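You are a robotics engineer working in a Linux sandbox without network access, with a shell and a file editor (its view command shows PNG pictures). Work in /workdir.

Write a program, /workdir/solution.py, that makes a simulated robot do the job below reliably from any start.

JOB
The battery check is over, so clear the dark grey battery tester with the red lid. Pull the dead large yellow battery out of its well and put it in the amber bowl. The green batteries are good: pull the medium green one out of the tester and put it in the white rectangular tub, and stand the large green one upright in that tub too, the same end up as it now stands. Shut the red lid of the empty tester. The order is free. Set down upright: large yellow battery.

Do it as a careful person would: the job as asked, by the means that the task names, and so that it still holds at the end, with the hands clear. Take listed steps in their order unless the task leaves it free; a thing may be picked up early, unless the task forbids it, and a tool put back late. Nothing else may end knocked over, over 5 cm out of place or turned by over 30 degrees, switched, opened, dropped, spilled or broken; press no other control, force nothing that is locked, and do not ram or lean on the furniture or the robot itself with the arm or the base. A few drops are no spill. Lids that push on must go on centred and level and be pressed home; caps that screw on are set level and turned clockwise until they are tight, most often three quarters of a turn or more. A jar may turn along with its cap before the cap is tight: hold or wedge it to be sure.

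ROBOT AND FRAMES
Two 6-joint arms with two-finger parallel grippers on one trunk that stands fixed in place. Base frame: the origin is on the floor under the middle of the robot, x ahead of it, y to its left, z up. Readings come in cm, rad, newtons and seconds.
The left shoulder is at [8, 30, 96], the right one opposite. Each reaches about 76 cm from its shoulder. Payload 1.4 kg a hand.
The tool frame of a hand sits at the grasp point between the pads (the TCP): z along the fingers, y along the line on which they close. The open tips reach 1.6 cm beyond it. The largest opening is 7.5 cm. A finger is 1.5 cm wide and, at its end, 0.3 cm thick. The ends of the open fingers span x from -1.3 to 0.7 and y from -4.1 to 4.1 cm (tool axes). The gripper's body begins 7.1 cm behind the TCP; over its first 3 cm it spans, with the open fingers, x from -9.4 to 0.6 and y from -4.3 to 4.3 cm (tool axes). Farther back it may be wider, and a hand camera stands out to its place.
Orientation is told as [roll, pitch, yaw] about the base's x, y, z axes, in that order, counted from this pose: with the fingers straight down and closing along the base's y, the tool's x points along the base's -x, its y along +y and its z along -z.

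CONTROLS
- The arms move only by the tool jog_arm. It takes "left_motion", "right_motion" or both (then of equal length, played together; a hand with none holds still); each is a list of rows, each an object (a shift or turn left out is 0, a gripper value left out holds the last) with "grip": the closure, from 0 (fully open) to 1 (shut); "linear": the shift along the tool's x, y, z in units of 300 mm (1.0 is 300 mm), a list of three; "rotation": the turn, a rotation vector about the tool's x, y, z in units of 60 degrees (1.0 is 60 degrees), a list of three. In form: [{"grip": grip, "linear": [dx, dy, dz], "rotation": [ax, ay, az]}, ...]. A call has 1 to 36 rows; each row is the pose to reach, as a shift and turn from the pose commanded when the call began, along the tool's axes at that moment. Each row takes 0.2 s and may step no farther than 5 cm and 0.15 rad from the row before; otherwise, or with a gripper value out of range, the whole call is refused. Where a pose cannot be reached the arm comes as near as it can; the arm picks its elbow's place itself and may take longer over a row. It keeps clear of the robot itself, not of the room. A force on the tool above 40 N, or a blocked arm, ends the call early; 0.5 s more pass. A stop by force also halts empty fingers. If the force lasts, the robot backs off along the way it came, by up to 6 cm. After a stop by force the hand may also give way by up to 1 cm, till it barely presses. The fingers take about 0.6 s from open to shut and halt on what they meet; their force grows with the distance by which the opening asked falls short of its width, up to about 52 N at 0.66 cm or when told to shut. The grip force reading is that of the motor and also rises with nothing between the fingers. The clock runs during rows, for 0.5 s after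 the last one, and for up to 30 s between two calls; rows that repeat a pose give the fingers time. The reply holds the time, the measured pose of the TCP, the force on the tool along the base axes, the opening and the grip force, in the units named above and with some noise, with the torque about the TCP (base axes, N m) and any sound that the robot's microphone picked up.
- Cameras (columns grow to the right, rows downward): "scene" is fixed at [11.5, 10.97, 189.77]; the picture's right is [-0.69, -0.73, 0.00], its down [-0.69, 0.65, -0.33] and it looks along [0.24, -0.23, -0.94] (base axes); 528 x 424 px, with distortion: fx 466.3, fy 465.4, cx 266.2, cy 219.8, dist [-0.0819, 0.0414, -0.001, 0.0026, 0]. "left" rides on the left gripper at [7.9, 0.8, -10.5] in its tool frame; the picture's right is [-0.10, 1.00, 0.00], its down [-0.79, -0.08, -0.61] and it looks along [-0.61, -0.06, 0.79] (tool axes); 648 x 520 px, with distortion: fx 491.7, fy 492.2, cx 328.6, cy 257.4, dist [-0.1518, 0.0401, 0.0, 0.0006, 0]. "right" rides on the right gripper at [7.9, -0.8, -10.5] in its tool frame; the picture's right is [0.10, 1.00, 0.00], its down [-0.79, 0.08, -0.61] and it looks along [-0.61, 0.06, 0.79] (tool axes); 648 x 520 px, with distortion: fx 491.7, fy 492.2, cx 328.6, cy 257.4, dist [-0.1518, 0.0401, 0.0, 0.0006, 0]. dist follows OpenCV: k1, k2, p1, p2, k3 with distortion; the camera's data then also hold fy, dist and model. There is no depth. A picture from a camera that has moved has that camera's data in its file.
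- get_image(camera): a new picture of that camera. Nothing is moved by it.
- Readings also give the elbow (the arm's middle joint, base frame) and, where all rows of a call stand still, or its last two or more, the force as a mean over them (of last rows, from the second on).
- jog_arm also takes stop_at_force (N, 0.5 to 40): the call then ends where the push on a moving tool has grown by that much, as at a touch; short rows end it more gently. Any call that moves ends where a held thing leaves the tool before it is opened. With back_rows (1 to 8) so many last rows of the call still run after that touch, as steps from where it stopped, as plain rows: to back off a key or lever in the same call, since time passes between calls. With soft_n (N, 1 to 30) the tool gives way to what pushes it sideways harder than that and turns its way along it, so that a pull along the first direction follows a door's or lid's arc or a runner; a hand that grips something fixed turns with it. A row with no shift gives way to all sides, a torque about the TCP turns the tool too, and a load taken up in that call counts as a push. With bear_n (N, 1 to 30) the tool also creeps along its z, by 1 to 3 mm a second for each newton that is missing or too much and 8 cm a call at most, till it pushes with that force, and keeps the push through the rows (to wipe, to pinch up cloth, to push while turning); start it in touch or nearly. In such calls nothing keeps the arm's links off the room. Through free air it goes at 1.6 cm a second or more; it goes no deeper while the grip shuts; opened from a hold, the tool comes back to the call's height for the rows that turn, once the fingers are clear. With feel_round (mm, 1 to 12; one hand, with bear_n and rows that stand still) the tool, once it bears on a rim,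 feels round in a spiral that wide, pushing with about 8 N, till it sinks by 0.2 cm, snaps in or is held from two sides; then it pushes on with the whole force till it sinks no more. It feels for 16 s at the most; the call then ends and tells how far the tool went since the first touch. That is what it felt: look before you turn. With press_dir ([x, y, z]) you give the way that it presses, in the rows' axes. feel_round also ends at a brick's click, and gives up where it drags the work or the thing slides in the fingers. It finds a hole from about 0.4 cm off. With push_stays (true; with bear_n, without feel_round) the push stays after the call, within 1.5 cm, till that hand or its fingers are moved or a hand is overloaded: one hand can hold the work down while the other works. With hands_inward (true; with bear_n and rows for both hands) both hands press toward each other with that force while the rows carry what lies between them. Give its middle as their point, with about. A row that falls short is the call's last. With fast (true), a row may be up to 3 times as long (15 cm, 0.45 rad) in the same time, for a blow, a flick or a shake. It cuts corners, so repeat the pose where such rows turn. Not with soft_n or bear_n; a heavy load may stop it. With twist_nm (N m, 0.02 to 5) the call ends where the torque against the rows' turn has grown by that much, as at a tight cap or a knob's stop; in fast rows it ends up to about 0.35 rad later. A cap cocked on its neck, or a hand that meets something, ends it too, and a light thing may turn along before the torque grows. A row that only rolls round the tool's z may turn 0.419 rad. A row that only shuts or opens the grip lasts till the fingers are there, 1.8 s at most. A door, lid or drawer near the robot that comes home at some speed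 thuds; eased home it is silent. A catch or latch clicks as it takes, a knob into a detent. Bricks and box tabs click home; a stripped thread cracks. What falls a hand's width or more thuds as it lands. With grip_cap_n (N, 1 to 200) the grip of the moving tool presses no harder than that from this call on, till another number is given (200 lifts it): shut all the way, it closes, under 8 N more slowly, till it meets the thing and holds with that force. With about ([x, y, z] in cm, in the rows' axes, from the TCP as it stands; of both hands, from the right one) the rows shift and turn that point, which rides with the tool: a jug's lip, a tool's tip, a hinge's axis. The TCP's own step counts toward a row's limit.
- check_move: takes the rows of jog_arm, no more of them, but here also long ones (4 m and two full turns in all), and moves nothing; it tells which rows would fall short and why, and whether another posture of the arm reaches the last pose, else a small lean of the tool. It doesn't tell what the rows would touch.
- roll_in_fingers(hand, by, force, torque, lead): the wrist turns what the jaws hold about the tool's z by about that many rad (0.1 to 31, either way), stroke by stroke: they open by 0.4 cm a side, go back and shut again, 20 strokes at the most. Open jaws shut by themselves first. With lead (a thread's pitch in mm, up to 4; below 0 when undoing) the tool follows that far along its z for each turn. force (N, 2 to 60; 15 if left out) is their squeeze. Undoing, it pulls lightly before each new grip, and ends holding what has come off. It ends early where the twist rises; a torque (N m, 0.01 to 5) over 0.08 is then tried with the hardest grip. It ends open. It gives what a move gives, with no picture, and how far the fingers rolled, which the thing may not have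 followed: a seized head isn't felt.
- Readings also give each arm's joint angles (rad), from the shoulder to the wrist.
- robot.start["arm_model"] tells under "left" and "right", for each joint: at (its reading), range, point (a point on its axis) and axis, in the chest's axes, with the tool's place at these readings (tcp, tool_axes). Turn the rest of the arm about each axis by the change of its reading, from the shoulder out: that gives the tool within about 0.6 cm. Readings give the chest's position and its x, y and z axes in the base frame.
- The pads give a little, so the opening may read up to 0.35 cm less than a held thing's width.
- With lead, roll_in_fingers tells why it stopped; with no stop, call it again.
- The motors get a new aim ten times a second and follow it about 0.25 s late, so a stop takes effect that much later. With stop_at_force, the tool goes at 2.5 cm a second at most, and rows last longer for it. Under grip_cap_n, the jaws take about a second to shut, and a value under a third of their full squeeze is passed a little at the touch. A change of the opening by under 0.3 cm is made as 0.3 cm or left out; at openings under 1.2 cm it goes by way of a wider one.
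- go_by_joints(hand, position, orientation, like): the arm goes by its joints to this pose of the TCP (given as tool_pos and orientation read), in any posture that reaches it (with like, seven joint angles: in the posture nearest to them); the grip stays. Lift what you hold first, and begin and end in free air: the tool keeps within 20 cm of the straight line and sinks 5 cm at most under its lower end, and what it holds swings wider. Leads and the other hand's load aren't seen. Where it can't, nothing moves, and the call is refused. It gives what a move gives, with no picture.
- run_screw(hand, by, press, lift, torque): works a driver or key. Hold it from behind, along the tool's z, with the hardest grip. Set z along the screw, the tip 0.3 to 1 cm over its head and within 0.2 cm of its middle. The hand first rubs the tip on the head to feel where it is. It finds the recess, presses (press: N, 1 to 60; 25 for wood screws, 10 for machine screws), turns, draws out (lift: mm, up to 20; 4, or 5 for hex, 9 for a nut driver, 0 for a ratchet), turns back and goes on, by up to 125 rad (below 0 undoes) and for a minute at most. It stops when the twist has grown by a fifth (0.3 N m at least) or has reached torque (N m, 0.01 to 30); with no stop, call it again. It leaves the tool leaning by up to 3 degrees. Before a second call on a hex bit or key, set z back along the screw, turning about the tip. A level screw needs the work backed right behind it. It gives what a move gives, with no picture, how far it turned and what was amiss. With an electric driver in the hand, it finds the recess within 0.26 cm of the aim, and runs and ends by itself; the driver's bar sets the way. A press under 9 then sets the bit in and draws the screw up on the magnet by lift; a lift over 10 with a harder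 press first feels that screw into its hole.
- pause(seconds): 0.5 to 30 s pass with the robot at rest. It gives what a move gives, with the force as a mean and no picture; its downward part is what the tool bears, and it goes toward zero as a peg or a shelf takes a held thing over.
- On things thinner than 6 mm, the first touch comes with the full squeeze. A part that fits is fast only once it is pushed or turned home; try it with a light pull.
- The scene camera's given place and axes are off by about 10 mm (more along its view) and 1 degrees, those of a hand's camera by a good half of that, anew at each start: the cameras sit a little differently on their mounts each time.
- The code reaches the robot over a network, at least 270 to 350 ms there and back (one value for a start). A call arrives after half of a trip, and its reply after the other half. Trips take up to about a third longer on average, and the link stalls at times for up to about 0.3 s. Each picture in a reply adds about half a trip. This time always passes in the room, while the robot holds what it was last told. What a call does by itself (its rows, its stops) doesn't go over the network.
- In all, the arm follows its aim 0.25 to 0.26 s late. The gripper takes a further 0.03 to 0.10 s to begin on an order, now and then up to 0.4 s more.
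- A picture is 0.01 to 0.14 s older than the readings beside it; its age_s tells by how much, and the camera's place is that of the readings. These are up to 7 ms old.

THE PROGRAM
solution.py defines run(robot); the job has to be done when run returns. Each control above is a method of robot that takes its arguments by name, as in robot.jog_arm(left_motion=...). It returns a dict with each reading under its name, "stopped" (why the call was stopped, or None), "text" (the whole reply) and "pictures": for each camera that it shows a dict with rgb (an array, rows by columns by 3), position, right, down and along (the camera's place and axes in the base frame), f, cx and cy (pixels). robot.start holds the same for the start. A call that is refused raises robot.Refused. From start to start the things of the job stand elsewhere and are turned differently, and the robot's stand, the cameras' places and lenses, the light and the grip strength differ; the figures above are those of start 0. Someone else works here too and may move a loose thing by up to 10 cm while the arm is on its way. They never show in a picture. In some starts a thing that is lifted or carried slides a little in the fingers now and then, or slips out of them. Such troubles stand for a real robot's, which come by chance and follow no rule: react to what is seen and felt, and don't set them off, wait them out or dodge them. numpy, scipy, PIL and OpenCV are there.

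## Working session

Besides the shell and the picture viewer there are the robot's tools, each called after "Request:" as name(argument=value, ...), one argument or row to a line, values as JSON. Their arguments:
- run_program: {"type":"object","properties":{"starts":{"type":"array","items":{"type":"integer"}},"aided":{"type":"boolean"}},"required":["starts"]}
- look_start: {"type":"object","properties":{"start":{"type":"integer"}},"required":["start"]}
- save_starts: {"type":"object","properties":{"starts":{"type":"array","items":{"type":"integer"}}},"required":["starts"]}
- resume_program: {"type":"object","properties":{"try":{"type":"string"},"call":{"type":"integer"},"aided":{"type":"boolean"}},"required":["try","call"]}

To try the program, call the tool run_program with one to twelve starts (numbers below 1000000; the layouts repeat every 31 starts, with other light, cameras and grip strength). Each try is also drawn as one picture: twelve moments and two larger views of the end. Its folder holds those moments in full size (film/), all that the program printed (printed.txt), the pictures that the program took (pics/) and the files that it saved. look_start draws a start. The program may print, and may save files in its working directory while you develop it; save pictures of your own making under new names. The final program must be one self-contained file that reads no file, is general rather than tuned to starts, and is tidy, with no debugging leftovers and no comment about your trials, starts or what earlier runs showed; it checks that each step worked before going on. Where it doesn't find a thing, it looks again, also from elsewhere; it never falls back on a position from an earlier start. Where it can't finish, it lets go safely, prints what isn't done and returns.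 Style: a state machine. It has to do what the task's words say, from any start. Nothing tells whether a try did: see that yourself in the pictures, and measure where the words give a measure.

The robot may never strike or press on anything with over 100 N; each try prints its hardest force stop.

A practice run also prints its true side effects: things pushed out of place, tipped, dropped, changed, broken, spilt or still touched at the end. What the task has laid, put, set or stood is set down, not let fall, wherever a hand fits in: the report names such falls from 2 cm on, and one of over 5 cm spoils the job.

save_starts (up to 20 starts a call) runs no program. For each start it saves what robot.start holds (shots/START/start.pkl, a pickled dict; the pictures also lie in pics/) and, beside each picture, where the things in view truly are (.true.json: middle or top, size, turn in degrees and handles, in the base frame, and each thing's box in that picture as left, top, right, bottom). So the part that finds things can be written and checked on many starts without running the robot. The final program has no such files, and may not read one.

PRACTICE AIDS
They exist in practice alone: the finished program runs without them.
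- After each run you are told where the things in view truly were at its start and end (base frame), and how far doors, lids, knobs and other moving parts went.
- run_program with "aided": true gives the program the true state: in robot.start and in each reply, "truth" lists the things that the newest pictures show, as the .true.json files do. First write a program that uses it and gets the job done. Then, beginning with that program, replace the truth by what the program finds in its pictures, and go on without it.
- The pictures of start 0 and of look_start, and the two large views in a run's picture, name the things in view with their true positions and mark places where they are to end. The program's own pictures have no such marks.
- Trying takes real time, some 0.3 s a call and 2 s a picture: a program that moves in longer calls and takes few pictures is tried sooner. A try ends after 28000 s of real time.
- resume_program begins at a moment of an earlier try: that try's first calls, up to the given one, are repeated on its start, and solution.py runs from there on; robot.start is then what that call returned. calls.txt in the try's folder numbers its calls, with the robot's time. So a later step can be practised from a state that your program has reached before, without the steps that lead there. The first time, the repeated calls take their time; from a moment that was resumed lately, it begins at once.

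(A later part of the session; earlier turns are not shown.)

```bash
cd /workdir; cat src/50_scene.py
```

```text
# ---------------------------------------------------------------- the scene camera

class SceneView(View):
    """A picture from the fixed camera, in which the arms hide a part."""

    def __init__(self, picture, hands):
        super().__init__(picture)
        mask = np.zeros(self.hidden.shape, np.uint8)
        for hand in hands:
            for centre, radius in hand.body():
                pixels = (radius + (0.7 if hand.calibrated else 2)) * self.focal[0] / self.camera.inner(centre)[2]
                cv2.circle(mask, tuple(int(value) for value in self.project(centre)), int(pixels), 1, -1)
        self.hidden = mask > 0


class Chart:
    """The counter as seen from straight above, true to scale at one height."""

    STEP, BORDER = 0.25, 14

    def __init__(self, view, height, middle=(55, 0), half=(25, 55)):
        self.places = self.grid(*np.add(half, self.BORDER)) + [middle[0], middle[1], COUNTER + height]
        self.pixels = view.project(self.places).astype(np.float32)
        self.seen = np.float32(view.shows(self.pixels))

    def grid(self, *half):
        x, y = (np.arange(-round(far / self.STEP), round(far / self.STEP) + 1) * self.STEP for far in half)
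        return np.stack(np.meshgrid(x, y, [0.0], indexing="ij"), -1)[:, :, 0]

    def draw(self, image):
        return cv2.remap(np.float32(image), self.pixels, None, cv2.INTER_LINEAR)

    def mean(self, layer, kernel):
        """The layer's mean under a kernel that is set on every place. It shrinks where little is seen."""
        kernel = np.float32(kernel / np.abs(kernel).sum())
        total, weight = (cv2.filter2D(np.float32(image), -1, mask, borderType=cv2.BORDER_CONSTANT)
                         for image, mask in ((layer * self.seen, kernel), (self.seen, np.abs(kernel))))
        return total / (0.85 * weight + 0.15)

    def peak(self, score):
        inside = (slice(int(self.BORDER / self.STEP), -int(self.BORDER / self.STEP)),) * 2
        best = np.unravel_index(score[inside].argmax(), score[inside].shape)
        return score[inside][best], np.r_[self.places[inside][best][:2], COUNTER]


def find_bowl(view, *region):
    """The bowl is an orange disc. Gives how well it shows, and its pose."""
    chart = Chart(view, Bowl.HEIGHT - 0.3, *region)
    radius = norm(chart.grid(12, 12)) - Bowl.RADIUS
    orange = chart.draw(view.maps["orange"])
    rim = chart.mean(orange, (-2 < radius) & (radius < -0.2)) - chart.mean(orange, (0 < radius) & (radius < 1.8))
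    score, place = chart.peak(0.7 * rim + 0.3 * chart.mean(orange, radius < 0))
    return score, level(place)


def find_tub(view, *region):
    """The tub is a rectangle of straight edges round a pale, smooth floor. Gives how well it shows, and its pose."""
    chart = Chart(view, Tub.HEIGHT - 0.3, *region)
    light = chart.draw(view.maps["pale"])
    slope = np.gradient(light, axis=0) + 1j * np.gradient(light, axis=1)
    lines = slope ** 2 / (np.abs(slope) ** 2 + 0.02 ** 2)
    grid, options = chart.grid(13, 13), []
    plain = (np.abs(slope) < 0.02) & (light > np.percentile(light, 90) - 0.55)
    batteries = cv2.dilate(chart.draw(view.maps["green"]), np.ones((11, 11), np.uint8)) > 0.5
    floor = chart.mean(plain | batteries, norm(grid) < Tub.HALF[1] - 2)
    for yaw in np.arange(0, 180, 4) * DEG:
        inside = Tub.HALF - np.abs(level(0 * UP, yaw).inner(grid)[..., :2])
        band = np.exp(-0.5 * ((inside.min(-1) - 0.2) / 0.35) ** 2) * np.sign(inside[..., 1] - inside[..., 0])
        score, place = chart.peak(chart.mean((lines * np.exp(-2j * yaw)).real, band) * ramp(floor, 0, 0.6))
        options.append((score, level(place, yaw)))
    return max(options, key=lambda option: option[0])


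def find_tester(view, model, lid):
    """The tester is fitted with the middle of its lid on each red patch. Gives how well it shows, and its pose."""
    starts = []
    for pixel, _ in blobs(view, "red", 25)[:8]:
        place = view.on_plane(pixel, COUNTER + lid[2])
        for yaw in np.arange(-180, 180, 15) * DEG if place is not None else ():
            guess = level(place - rot(yaw * UP) @ lid, yaw)
            shift, contrast = slide(view, model, guess, 10, 1)
            shifted = view.on_plane(pixel + shift, place[2])
            starts.append((contrast, guess if shifted is None else guess.shifted(shifted - place)))
    options = [fit([(view, model)], guess, guess.outer(Tester.MIDDLE), spread_of([2, 2, 0], [0, 0, 0.2]), (6, 4, 3, 3))[::-1]
               for _, guess in sorted(starts, key=lambda pair: pair[0])[-4:]]
    return max(options, key=lambda option: option[0], default=(0, None))


def above_or_beside(height, top, beside):
    """Distance from an upright solid, given the height of a point and how far it is beside the solid."""
    above = height - top
    return np.where((above > 0) & (beside > 0), np.hypot(above, beside), np.maximum(above, beside))


class Scene:
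    """What is known of the things on the counter, and how pictures update it."""

    def __init__(self, robot, hands):
        self.robot, self.hands, self.cells = robot, hands, job_cells()
        self.tester, self.tub, self.bowl = Tester(), Tub(), Bowl()
        self.counter = None

    # ---- what is known

    def home(self, cell):
        return getattr(self, cell.home)

    def others(self, cell):
        return [other for other in self.cells if other is not cell and other.pose is not None]

    def is_done(self, cell):
        return (cell.set_down and cell.pose is not None and self.home(cell).depth(cell.pose.p) > 0
                and (stands(cell.pose) or not cell.upright))

    def floor_at(self, points):
        in_bowl = self.bowl.depth(points)
        return (COUNTER + Tub.FLOOR * (self.tub.depth(points) > 0) + 2.5 * (self.tester.depth(points) > 0.5)
                + (Bowl.FLOOR + 3 * ramp(-in_bowl, -5, 0) ** 2) * (in_bowl > Bowl.WALL))

    def room(self, points, cell):
        """How far the points are from walls, tester and other batteries, less the doubt about their places."""
        high, rooms = points[..., 2] - COUNTER, []
        for home in (self.tub, self.bowl):
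            beside = np.abs(home.depth(points) - home.WALL / 2) - home.WALL / 2
            rooms.append(above_or_beside(high, home.HEIGHT, beside) - 0.7)
        for other in self.others(cell):
            if not (other.in_well and cell.in_well):
                local = other.pose.inner(points)
                beside = norm(local[..., :2]) - other.radius
                rooms.append(above_or_beside(np.abs(local[..., 2]), other.length / 2, beside) - 0.4)
        x, y, _ = np.moveaxis(self.tester.pose.inner(points), -1, 0)
        for back, front, wide, top in self.tester.blocks()[:1 if cell.in_well else 3]:
            rooms.append(above_or_beside(high, top, np.max([x - back, front - x, np.abs(y) - wide], 0)) - 0.3)
        return np.min(rooms, 0)

    def is_counter(self, spot):
        """Whether the counter, which is much paler than the floor, reaches well round this spot."""
        view = self.counter
        ring = view.project([spot + far * heading(angle) for far in (3, 5.5) for angle in np.arange(12) * 30 * DEG])
        pale = np.percentile(view.maps["pale"], 90) - 0.6
        return np.mean(view.shows(ring) & (sample(view.maps["pale"], ring) > pale)) > 0.9

    # ---- the tester, the tub and the bowl

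    def look(self):
        return SceneView(self.robot.get_image(camera="scene")["pictures"]["scene"], self.hands)

    def find(self, view, thing, *region):
        if thing is self.tester:
            return max((find_tester(view, thing.model(self.cells, lid), thing.on_lid(lid, 2.5))
                        for lid in {thing.lid, Tester.LID_OPEN}), key=lambda option: option[0])
        return (find_tub if thing is self.tub else find_bowl)(view, *region)

    def relocate(self, thing, pose):
        """Give a thing a new pose. The batteries in it go along."""
        for cell in self.cells:
            if thing is self.tester and cell.in_well:
                cell.pose = level(pose.outer(cell.well))
            elif thing is self.home(cell) and self.is_done(cell) and norm(pose.p - thing.pose.p) > 1:
                cell.pose = cell.pose.shifted(pose.p - thing.pose.p)
        thing.pose = pose

    def survey(self, view, things, strictness=1.0):
        """Find these things anew. Gives those that did not show."""
        missing = []
        for thing in things:
            score, pose = self.find(view, thing)
            if score > strictness * thing.LEAST_SCORE:
                self.relocate(thing, pose)
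            else:
                missing.append(thing)
        return missing

    def follow(self, home):
        """Look whether the tub or bowl, which the arm may partly hide, has been moved. If so, take its new place."""
        view = self.look()
        (here, _), (best, pose) = (self.find(view, home, home.pose.p, (far, far)) for far in (1.5, 12))
        moved = best > max(here + 0.15, home.LEAST_SCORE)
        if moved:
            self.relocate(home, pose)
        return moved

    def see_tester(self, view, model=None):
        """Update the tester from a hand's picture. Gives its pose as this picture shows it."""
        model, known = model or self.tester.model(self.cells), self.tester.pose
        pose, found = fit([(view, model)], known, known.outer(Tester.MIDDLE), spread_of([1] * 3, [0.02, 0.02, 0.04]))
        if found < 0.6:
            pose, found = max((pose, found), sight_tester(view, model, known, 240), key=lambda pair: pair[1])
        if found < 0.5:
            raise Setback("the tester is not where it was")
        upright = level(0 * UP, bearing(pose.R[:, 0]))
        self.tester.pose = upright.shifted(pose.outer(Tester.MIDDLE) - upright.outer(Tester.MIDDLE))
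        for cell in self.cells:
            if cell.in_well:
                cell.pose = level(pose.outer(cell.well))
        return pose

    def see_lid(self, view):
        self.tester.lid = lid_angle(view, self.tester, self.see_tester(view, Model(Tester.BODY)))

    # ---- the batteries

    def see_well(self, view, cell):
        """Update the tester, and look whether this battery is in its well."""
        pose = self.see_tester(view)
        cell.in_well = label_share(view, Model(cell.parts(cell.well, "plain") + Tester.BODY), pose, 1) > 0.15
        cell.pose = level(pose.outer(cell.well)) if cell.in_well else None
        return cell.in_well

    def check_well(self, view, cell):
        """Look whether a lost battery has gone back into its well."""
        seat = level(self.see_tester(view).outer(cell.well))
        self.screen(view, cell)
        pose, found = sight_resting(view, cell, seat, 1)
        if found > 0.5 and norm(pose.p - seat.p) < 0.7 and end_evidence(view, cell, seat) >= 0:
            cell.in_well, cell.pose, cell.sure_of_ends = True, seat, np.inf

    def screen(self, view, cell):
        """Tell the view what may hide a part of this battery."""
        view.screens = [(Tub.WALLS, self.tub.pose), (self.tester.model([]), self.tester.pose)]
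        view.screens += [(other.model, other.pose) for other in self.others(cell)]

    def off_floor(self, cell, pose):
        """How far a battery in this pose is from the height at which it would rest there."""
        return abs(pose.p[2] - self.floor_at(pose.p) - cell.height(pose))

    def see_cell(self, view, cell):
        """Update a battery from a hand's picture. Gives whether it is about where it was."""
        place = cell.pose.p
        if cell.in_well:
            there = self.see_well(view, cell)
        else:
            self.screen(view, cell)
            cell.pose, found = sight_resting(view, cell, cell.pose, 1.5)
            there = found > 0.4 and self.off_floor(cell, cell.pose) < 2.5
            cell.weigh_ends(end_evidence(view, cell, cell.pose))
        if not there:
            cell.lose(place)
        return there

    def spot(self, view, cell):
        """Search a hand's picture for a lost battery. One that the picture's edge cuts off needs another look."""
        self.screen(view, cell)
        for pixel, area in blobs(view, cell.colour, 150, self.others(cell))[:5]:
            middle = view.on_plane(pixel, COUNTER + 2.5)
            if middle is None or norm(middle - view.camera.p) > 60 or view.on_plane(pixel, COUNTER + 7) is None:
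                continue
            if 0.15 < area / (2 * cell.radius * cell.label * (view.focal[0] / norm(middle - view.camera.p)) ** 2) < 2.5:
                pose, found = spot_cell(view, cell, pixel, self.floor_at(middle))
                if found > 0.55 and self.off_floor(cell, pose) < 1.7:
                    cell.last_place = pose.p
                    if view.shows(view.project(pose.outer(cell.rims))).mean() > 0.85:
                        cell.pose = pose
                        cell.weigh_ends(end_evidence(view, cell, pose))
                    return

    def take_stock(self, view):
        """Check the loose batteries that a hand's picture should show, and search it for the lost ones."""
        for cell in self.cells:
            if cell.pose is not None and not cell.in_well:
                self.screen(view, cell)
                if view.sees(cell.pose.outer(cell.rims)).mean() > 0.6 and norm(cell.pose.p - view.camera.p) < 42:
                    self.see_cell(view, cell)
        for cell in self.cells:
            if cell.pose is None:
                self.spot(view, cell)

    def patches(self, cell):
        """Places where the scene camera shows the colour of a lost battery, the likeliest first."""
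        view = self.look()
        near = self.tester.pose.p if cell.last_place is None else cell.last_place
        places = [view.on_plane(pixel, COUNTER + cell.radius)
                  for pixel, area in blobs(view, cell.colour, 15, self.others(cell)) if area < 900]
        return sorted((place for place in places if norm(place - near) < 35), key=lambda place: norm(place - near))
```

```bash
cd /workdir; cat src/60_plan.py
```

```text
# ---------------------------------------------------------------- planning

Grasp = namedtuple("Grasp", "cost hand axes kind opening push", defaults=[None])
Spot = namedtuple("Spot", "cost point is_home")
Way = namedtuple("Way", "cost axes axis")
Place = namedtuple("Place", "cost spot way")


def hand_spheres(opening):
    """Spheres (x, y, z, radius in the tool frame) that cover the fingers, the gripper and its camera."""
    half = opening / 2
    finger = np.array([[0.2, half + 0.1, 1.3, 0.4], [0.1, half + 0.3, -1, 0.6], [-1.5, half + 0.3, -1, 0.6],
                       [-0.3, half + 0.8, -3, 1.0], [-0.6, half + 1.2, -5, 1.3], [-4, half + 1.2, -5, 1.3],
                       [-1.4, 3, -9, 2.1], [-7.4, 3, -9, 2.1]])
    return np.vstack([finger, finger * [1, -1, 1, 1], [[8.6, 0, -11.4, 2.2], [4, 0, -11.5, 1.2]]])


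def attitudes(sides, rolls):
    """Axes of a tool that works straight ahead of its arm, from these angles of the wrist, each with its cost."""
    return [(0.8 * abs(side) + 0.3 * abs(roll) + 1.5 * abs(tilt - 35 * DEG),
             tool_axes(0, tilt) @ rot([side, 0, 0]) @ rot(roll * UP))
            for tilt, side, roll in product(np.arange(0, 66, 5) * DEG, np.array(sides) * DEG, np.array(rolls) * DEG)]


def by_cost(options):
    return sorted(options, key=lambda option: option.cost)


def gripped(held, kind):
    """A battery's pose in the tool frame once the closing fingers have centred it and turned it square."""
    axis = held.R[:, 2]
    square = axis * ([0, 1, 0] if kind == "ends" else [1, 0, 1])
    return Pose(held.p * [1, 0, 1], rot(between(axis, square)) @ held.R)


def standing_tilt(axis):
    """The tilt of the tool at which this axis, given in the tool frame, points straight up."""
    return np.arctan2(-axis[0], -axis[2])


class Planner:
    """Chooses a grasp, the spot where the battery is set down, and the way there.

    A battery on its end is taken by its "top". A fallen one that lies across the arm is taken by its "neck" with
    the wrist rolled over, so that it can be turned upright. Otherwise it is taken by its "side" or its "ends" and
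    laid down anew, or the fingertips "rake" it out into the open first.
    """

    TILTS = np.arange(30, 69, 2.5) * DEG
    TURNS = np.array([0, -10, 10, -20, 20, -30, 30, -40, 40]) * DEG
    DEPTH, SHORT, PAD, RAKE = 1.5, 0.3, 0.85, 4.5
    CARRY_HEIGHT, HOPELESS = 6.2, 30

    def __init__(self, hands, scene):
        self.hands, self.scene, self.tried = hands, scene, []
        self.attitudes = attitudes(range(-40, 41, 10), range(-108, 109, 12))
        self.rakes = attitudes((-20, 0, 20), range(-90, 91, 30))

    def rooms(self, hand, stops, cell, held=None):
        """The room that the arm, with the battery if it is held, has at each (pose, opening)."""
        points = []
        for pose, opening in stops:
            spheres = hand_spheres(opening)
            if held:
                spheres = np.vstack([spheres, np.c_[held.outer(cell.rims), np.zeros(len(cell.rims))]])
            points.append(np.vstack([pose.outer(spheres[:, :3]), hand.arm.forearm(pose)]))
        points, forearm = np.array(points), (0, len(points[0]) - len(spheres))
        over_floor = points[..., 2] - self.scene.floor_at(points) + np.pad(2 * (spheres[:, 2] > -4), forearm)
        radii = np.pad(spheres[:, 3], forearm, constant_values=3.5)
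        return (np.minimum(self.scene.room(points, cell), over_floor) - radii).min(1)

    def cost(self, hand, stops, cell):
        margin = hand.margin(*[pose for pose, _ in stops])
        if margin < 0.4:
            return np.inf
        room = self.rooms(hand, stops, cell).min()
        return 0.5 * max(0, 2.5 - margin) + 2 * max(0, 1 - room) + 10 * max(0, -room)

    # ---- taking hold

    def tip_room(self, cell, grasp):
        """How far behind the axis of a fallen battery the TCP has to stay for the fingertips to clear the floor."""
        dip = np.abs(grasp.axes[2]) @ [0.65, grasp.opening / 2 + 0.27, 1.6]
        height = cell.height(cell.pose) + (grasp.kind == "neck") * self.DEPTH * cell.pose.R[2, 2]
        return max(self.PAD, (dip + 0.25 - height) / -grasp.axes[2, 2])

    def approach(self, cell, grasp):
        """Poses to pause just before the battery, and to grip it."""
        axes, middle = grasp.axes, cell.pose.p
        if grasp.kind == "top":
            grip = Pose(middle + (cell.length / 2 - self.DEPTH) * UP - self.SHORT * ahead(axes), axes)
            walled = max(self.scene.tub.depth(middle), self.scene.bowl.depth(middle)) > 0
            return grip.shifted(2 * walled * UP - 3.6 * ahead(axes)), grip
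        if grasp.kind == "rake":
            tip = middle - (cell.radius - 0.8) * grasp.push + (cell.radius - 1 + 0.65 * abs(axes[2, 0])) * UP
            grip = Pose(tip - 1.6 * axes[:, 2], axes)
            return grip.shifted(3 * UP), grip
        point = cell.pose.outer((grasp.kind == "neck") * (cell.length / 2 - self.DEPTH) * UP)
        grip = Pose(point - self.tip_room(cell, grasp) * axes[:, 2], axes)
        return grip.shifted(without(1.5 * UP, axes[:, 1]) - 2 * axes[:, 2]), grip

    def outlook(self, cell, grasp):
        """The pose from which the hand has a look at the battery before it goes near."""
        out = heading(grasp.hand.radial(cell.pose.p))
        tilt = np.arctan2(grasp.axes[:, 2] @ out, -grasp.axes[2, 2])
        axes = rot(np.clip(tilt - 42 * DEG, -15 * DEG, 14 * DEG) * np.cross(UP, out)) @ grasp.axes
        look = Pose(cell.pose.p - axes @ [-2.5, 0, 11.5], axes)
        return look.shifted(max(0, COUNTER + 9 - look.p[2]) * UP)

    def rate(self, cell, grasp):
        """The grasp with the cost of its reach and room added. Nothing else may come between the closing fingers."""
        before, grip = self.approach(cell, grasp)
        if grasp.cost == np.inf or grasp.hand.margin(grip) < 0.4:
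            return grasp._replace(cost=np.inf)
        stops = [(self.outlook(cell, grasp), grasp.opening), (before, grasp.opening)]
        if grasp.kind == "rake":
            stops += [(grip.shifted(far * grasp.push), 0) for far in (1.5, self.RAKE)]
        else:
            shut = cell.span(grasp.kind)
            stops += [(before.toward(grip, 0.5), grasp.opening), (grip, grasp.opening),
                      (grip, (grasp.opening + shut) / 2), (grip.shifted(3 * UP), shut)]
        return grasp._replace(cost=grasp.cost + self.cost(grasp.hand, stops, cell))

    def well_cost(self, cell, yaw):
        """The fingers pass best between two batteries when the neighbour lies a little farther off."""
        turn = wrap(yaw - bearing(self.scene.tester.pose.R[:, 0]))
        for other in self.scene.others(cell):
            if other.in_well:
                away = turn * np.sign(other.well[1] - cell.well[1]) / DEG
                return (away - 8) ** 2 / 400 if -16 < away < 30 else np.inf
        return (turn / DEG) ** 2 / 1500 if abs(turn) < 36 * DEG else np.inf

    def standing_grasps(self, cell, hand):
        """The best grasp at each tilt of the tool."""
        radial = hand.radial(cell.pose.p)
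        crowded = cell.in_well or self.scene.room(cell.pose.outer(cell.rims[2::3]), cell).min() < 1.5
        opening = 2 * cell.radius + (0.8 if crowded else 2.6)
        costs = [0.8 * abs(turn) + (self.well_cost(cell, radial + turn) if cell.in_well else 0) for turn in self.TURNS]
        return [by_cost(self.rate(cell, Grasp(cost + abs(tilt - 45 * DEG), hand, tool_axes(radial + turn, tilt),
                                              "top", opening))
                        for turn, cost in zip(self.TURNS, costs))[0] for tilt in self.TILTS]

    def fallen_grasps(self, cell, hand):
        """All ways to take or rake a fallen battery, not yet rated."""
        axis, facing, grasps = cell.pose.R[:, 2], rot(hand.radial(cell.pose.p) * UP), []
        detour = 3 * ramp(hand.distance(self.scene.home(cell).pose.p), 58, 68)
        for cost, axes in self.attitudes:
            axes = facing @ axes
            skew, tilt = np.arcsin(min(1, abs(axis @ axes[:, 1]))), standing_tilt(axis @ axes)
            cost += (6 if lies(cell.pose) else 1) * axes[2, 1] ** 2 + 6 * cell.upright + detour
            if skew > 78 * DEG:
                grasps.append(Grasp(cost + 1 + 30 * np.cos(skew) ** 2, hand, axes, "ends", FULL_OPENING))
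            for dislike, gap in ((0, 1.6), (1.5, 0.8)) if skew < 28 * DEG else ():
                side = Grasp(cost + dislike + 8 * skew ** 2, hand, axes, "side",
                             (2 * cell.radius + 2 * np.sin(skew)) / np.cos(skew) + gap)
                grasps.append(side)
                if cell.upright and 25 * DEG < tilt < 78 * DEG and skew < 20 * DEG:
                    grasps.append(side._replace(kind="neck", cost=side.cost - 6 + 6 * max(0, tilt - 55 * DEG)))
        grasps = [grasp for grasp in grasps if self.tip_room(cell, grasp) < 1.25]
        for push in (side * unit(np.cross(UP, axis)) for side in (-1, 1)):
            end = cell.pose.shifted(self.RAKE * push)
            cramping = 2 * max(0, 2 - self.scene.room(end.outer(cell.rims), cell).min())
            away = 0.5 * max(0, hand.distance(end.p) - 58)
            if self.scene.is_counter(end.p):
                grasps += [Grasp(6 + 5 * cell.upright + cost + cramping + away, hand, facing @ axes, "rake", 0, push)
                           for cost, axes in self.rakes]
        return grasps

    def with_sequel(self, cell, grasp):
        """A grasp by the top with the cost of setting the battery down added. To lay it, a flat grasp is best."""
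        if cell.upright and not stands(cell.pose):
            return grasp._replace(cost=grasp.cost + 25 * max(0, -grasp.axes[2, 2] - 0.5))
        held = gripped(self.approach(cell, grasp)[1].inverse() @ cell.pose, grasp.kind)
        return grasp._replace(cost=grasp.cost + self.best_place(cell, grasp.hand, held, grasp.axes).cost)

    def plan(self, cell, present):
        """The cheapest grasp, or None. The present hand is liked better, and what has failed here before less."""
        failed = [grasp for place, grasp in self.tried if norm(place - cell.pose.p) < 1.5]

        def dislike(grasp):
            alike = [0.7 + 2 * (np.trace(old.axes.T @ grasp.axes) > 2.93) for old in failed if old.kind == grasp.kind]
            return sum(alike) + 0.4 * (grasp.hand is not present)

        options, complete = ((self.standing_grasps, self.with_sequel) if on_end(cell.pose)
                             else (self.fallen_grasps, self.rate))
        best = Grasp(self.HOPELESS, None, None, None, None)
        for grasp in by_cost(grasp._replace(cost=grasp.cost + dislike(grasp))
                             for hand in self.hands for grasp in options(cell, hand)):
            if grasp.cost < best.cost:
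                best = by_cost([best, complete(cell, grasp)])[0]
        return best if best.hand else None

    # ---- setting down

    def stance(self, cell, held, spot, way):
        """The tool's pose in which the held battery rests on the spot with its axis as the way has it."""
        axes = rot(between(way.axes @ held.R[:, 2], way.axis)) @ way.axes
        return Pose(spot.point + cell.height(Pose(spot.point, axes @ held.R)) * UP - axes @ held.p, axes)

    def place_cost(self, cell, hand, held, spot, way):
        down, opening = self.stance(cell, held, spot, way), cell.release_opening(held)
        if hand.margin(down) < 0.4:
            return np.inf
        cost = self.cost(hand, [(down, opening), (hand.within_reach(down.shifted(5 * UP)), opening)], cell)
        if cell.upright and way.axis[2] < 0.8:
            cost += 6 * spot.is_home + 0.4 * max(0, hand.distance(spot.point) - 51)
        return cost

    def elbow_room(self, cell, point):
        gaps = [norm((other.pose.p - point)[:2]) for other in self.scene.others(cell)]
        return max(0, 7.5 - min(gaps, default=9)) ** 2 / 2

    def home_spots(self, cell, hand):
        """Spots in the battery's home. One that leaves room for another battery is liked better."""
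        scene, home, spots = self.scene, self.scene.home(cell), []
        shared = any(other.home == cell.home and not scene.is_done(other) for other in scene.cells if other is not cell)
        for point in home.spots():
            off = home.pose.inner(point)
            cost = 0.6 * max(0, 6 - home.depth(point)) + 0.05 * norm(off[:2]) + self.elbow_room(cell, point)
            if shared:
                cost += max(0, 4 - abs(off[0])) - 0.08 * (point - home.pose.p) @ heading(hand.radial(point)) + 0.5
            spots.append(Spot(cost, point, True))
        return spots

    def relay_spots(self, cell):
        """Free spots on the counter from which the hand on the home's side can take the battery on."""
        scene, spots = self.scene, []
        taker = min(self.hands, key=lambda hand: hand.distance(scene.home(cell).pose.p))
        for x, y in product(range(-21, 0, 3), range(-45, 46, 3)):
            point = np.r_[scene.tester.pose.p[:2] + [x, y], COUNTER]
            room = -max(thing.depth(point) for thing in (scene.tub, scene.bowl, scene.tester))
            if room > 3.5 and (x < -9 or abs(y) < 19) and scene.is_counter(point):
                cost = 3 + 0.4 * max(0, 7 - room) + 0.3 * max(0, taker.distance(point) - 54) + 0.02 * abs(y)
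                spots.append(Spot(cost + self.elbow_room(cell, point), point, False))
        return spots

    def ways_down(self, cell, held, axes):
        """Ways for a tool straight ahead of its arm to stand the held battery, or else to lay it.

        It may be let go leaning a little. One that has yet to be stood up is laid across the arm.
        """
        axis, ways = unit(held.R[:, 2] * [1, 0, 1]), []
        for end in (1,) if cell.upright else (1, -1):
            tilt = standing_tilt(end * axis)
            for lean, turn in product(np.array([0, 6, 12, 18, -8, -16]) * DEG, np.array([0, -20, 20, -40, 40]) * DEG):
                if 0 < tilt - lean < 70 * DEG and abs(held.R[1, 2]) < 0.5:
                    down = tool_axes(turn, tilt - lean)
                    ways.append(Way(0.8 * abs(turn) + 3 * bool(lean) + 12 * lean ** 2, down, down @ axis))
        for cost, down in () if ways and abs(axes[2] @ axis) > 0.9 else self.attitudes:
            laid = down @ held.R[:, 2]
            if abs(laid[2]) < 0.3:
                askew = abs(bearing(laid)) - 108 * DEG
                cost += 12 * laid[2] ** 2 + 4 * down[2, 1] ** 2 + cell.upright * (8 + 8 * askew ** 2)
                ways.append(Way(cost, down, laid))
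        return by_cost(ways)

    def best_place(self, cell, hand, held, axes):
        """The cheapest spot and way to set down a battery that is held by a tool with these axes."""
        ways, best = self.ways_down(cell, held, axes), Place(self.HOPELESS, None, None)
        for spots in (lambda: self.home_spots(cell, hand), lambda: self.relay_spots(cell) if best.cost > 3 else []):
            for spot in by_cost(spots()):
                facing = rot(hand.radial(spot.point) * UP)
                for way in takewhile(lambda way: spot.cost + way.cost < best.cost, ways):
                    way = Way(way.cost, facing @ way.axes, facing @ way.axis)
                    if np.trace(axes.T @ way.axes) > -0.3:
                        cost = spot.cost + way.cost + self.place_cost(cell, hand, held, spot, way)
                        best = by_cost([best, Place(cost, spot, way)])[0]
        return best

    # ---- carrying

    def route(self, cell, hand, held, down):
        """Poses that take the held battery over its spot with most room, and no higher than is needed."""
        def at_height(pose, rise):
            for _ in range(2):
                lowest = (pose @ held).outer(cell.rims)[:, 2].min()
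                pose = hand.within_reach(pose.shifted((COUNTER + self.CARRY_HEIGHT + rise - lowest) * UP))
            return pose

        start, routes = hand.goal, []
        risen = start.p[2] - at_height(start, 0).p[2]
        rises = [rise for rise in (0, 2.5, 5, 9) if rise > min(risen - 1.5, 4)]
        for rise, (back, bow) in product(rises, ((0, 0), (4, 0), (0, 6), (4, 6), (4, 12))):
            first, last = at_height(start.shifted(-back * ahead(start.R)), rise), at_height(down, rise)
            middle = first.toward(last, 0.5)
            way = [first, at_height(middle.shifted(-bow * heading(hand.radial(middle.p))), rise), last, at_height(down, 0)]
            poses = [first] + [pose for a, b in zip(way, way[1:]) for pose in a.steps_to(b, 1.5, 0.2)][:-1]
            rooms = self.rooms(hand, [(pose, hand.width) for pose in poses], cell, held)
            cost = 0.5 * rise + 0.1 * (back + bow) + (np.maximum(0, 1.5 - rooms) ** 2).sum()
            routes.append((cost + 10 * max(0, -hand.margin(*poses)), way))
        return min(routes, key=lambda route: route[0])[1]
```

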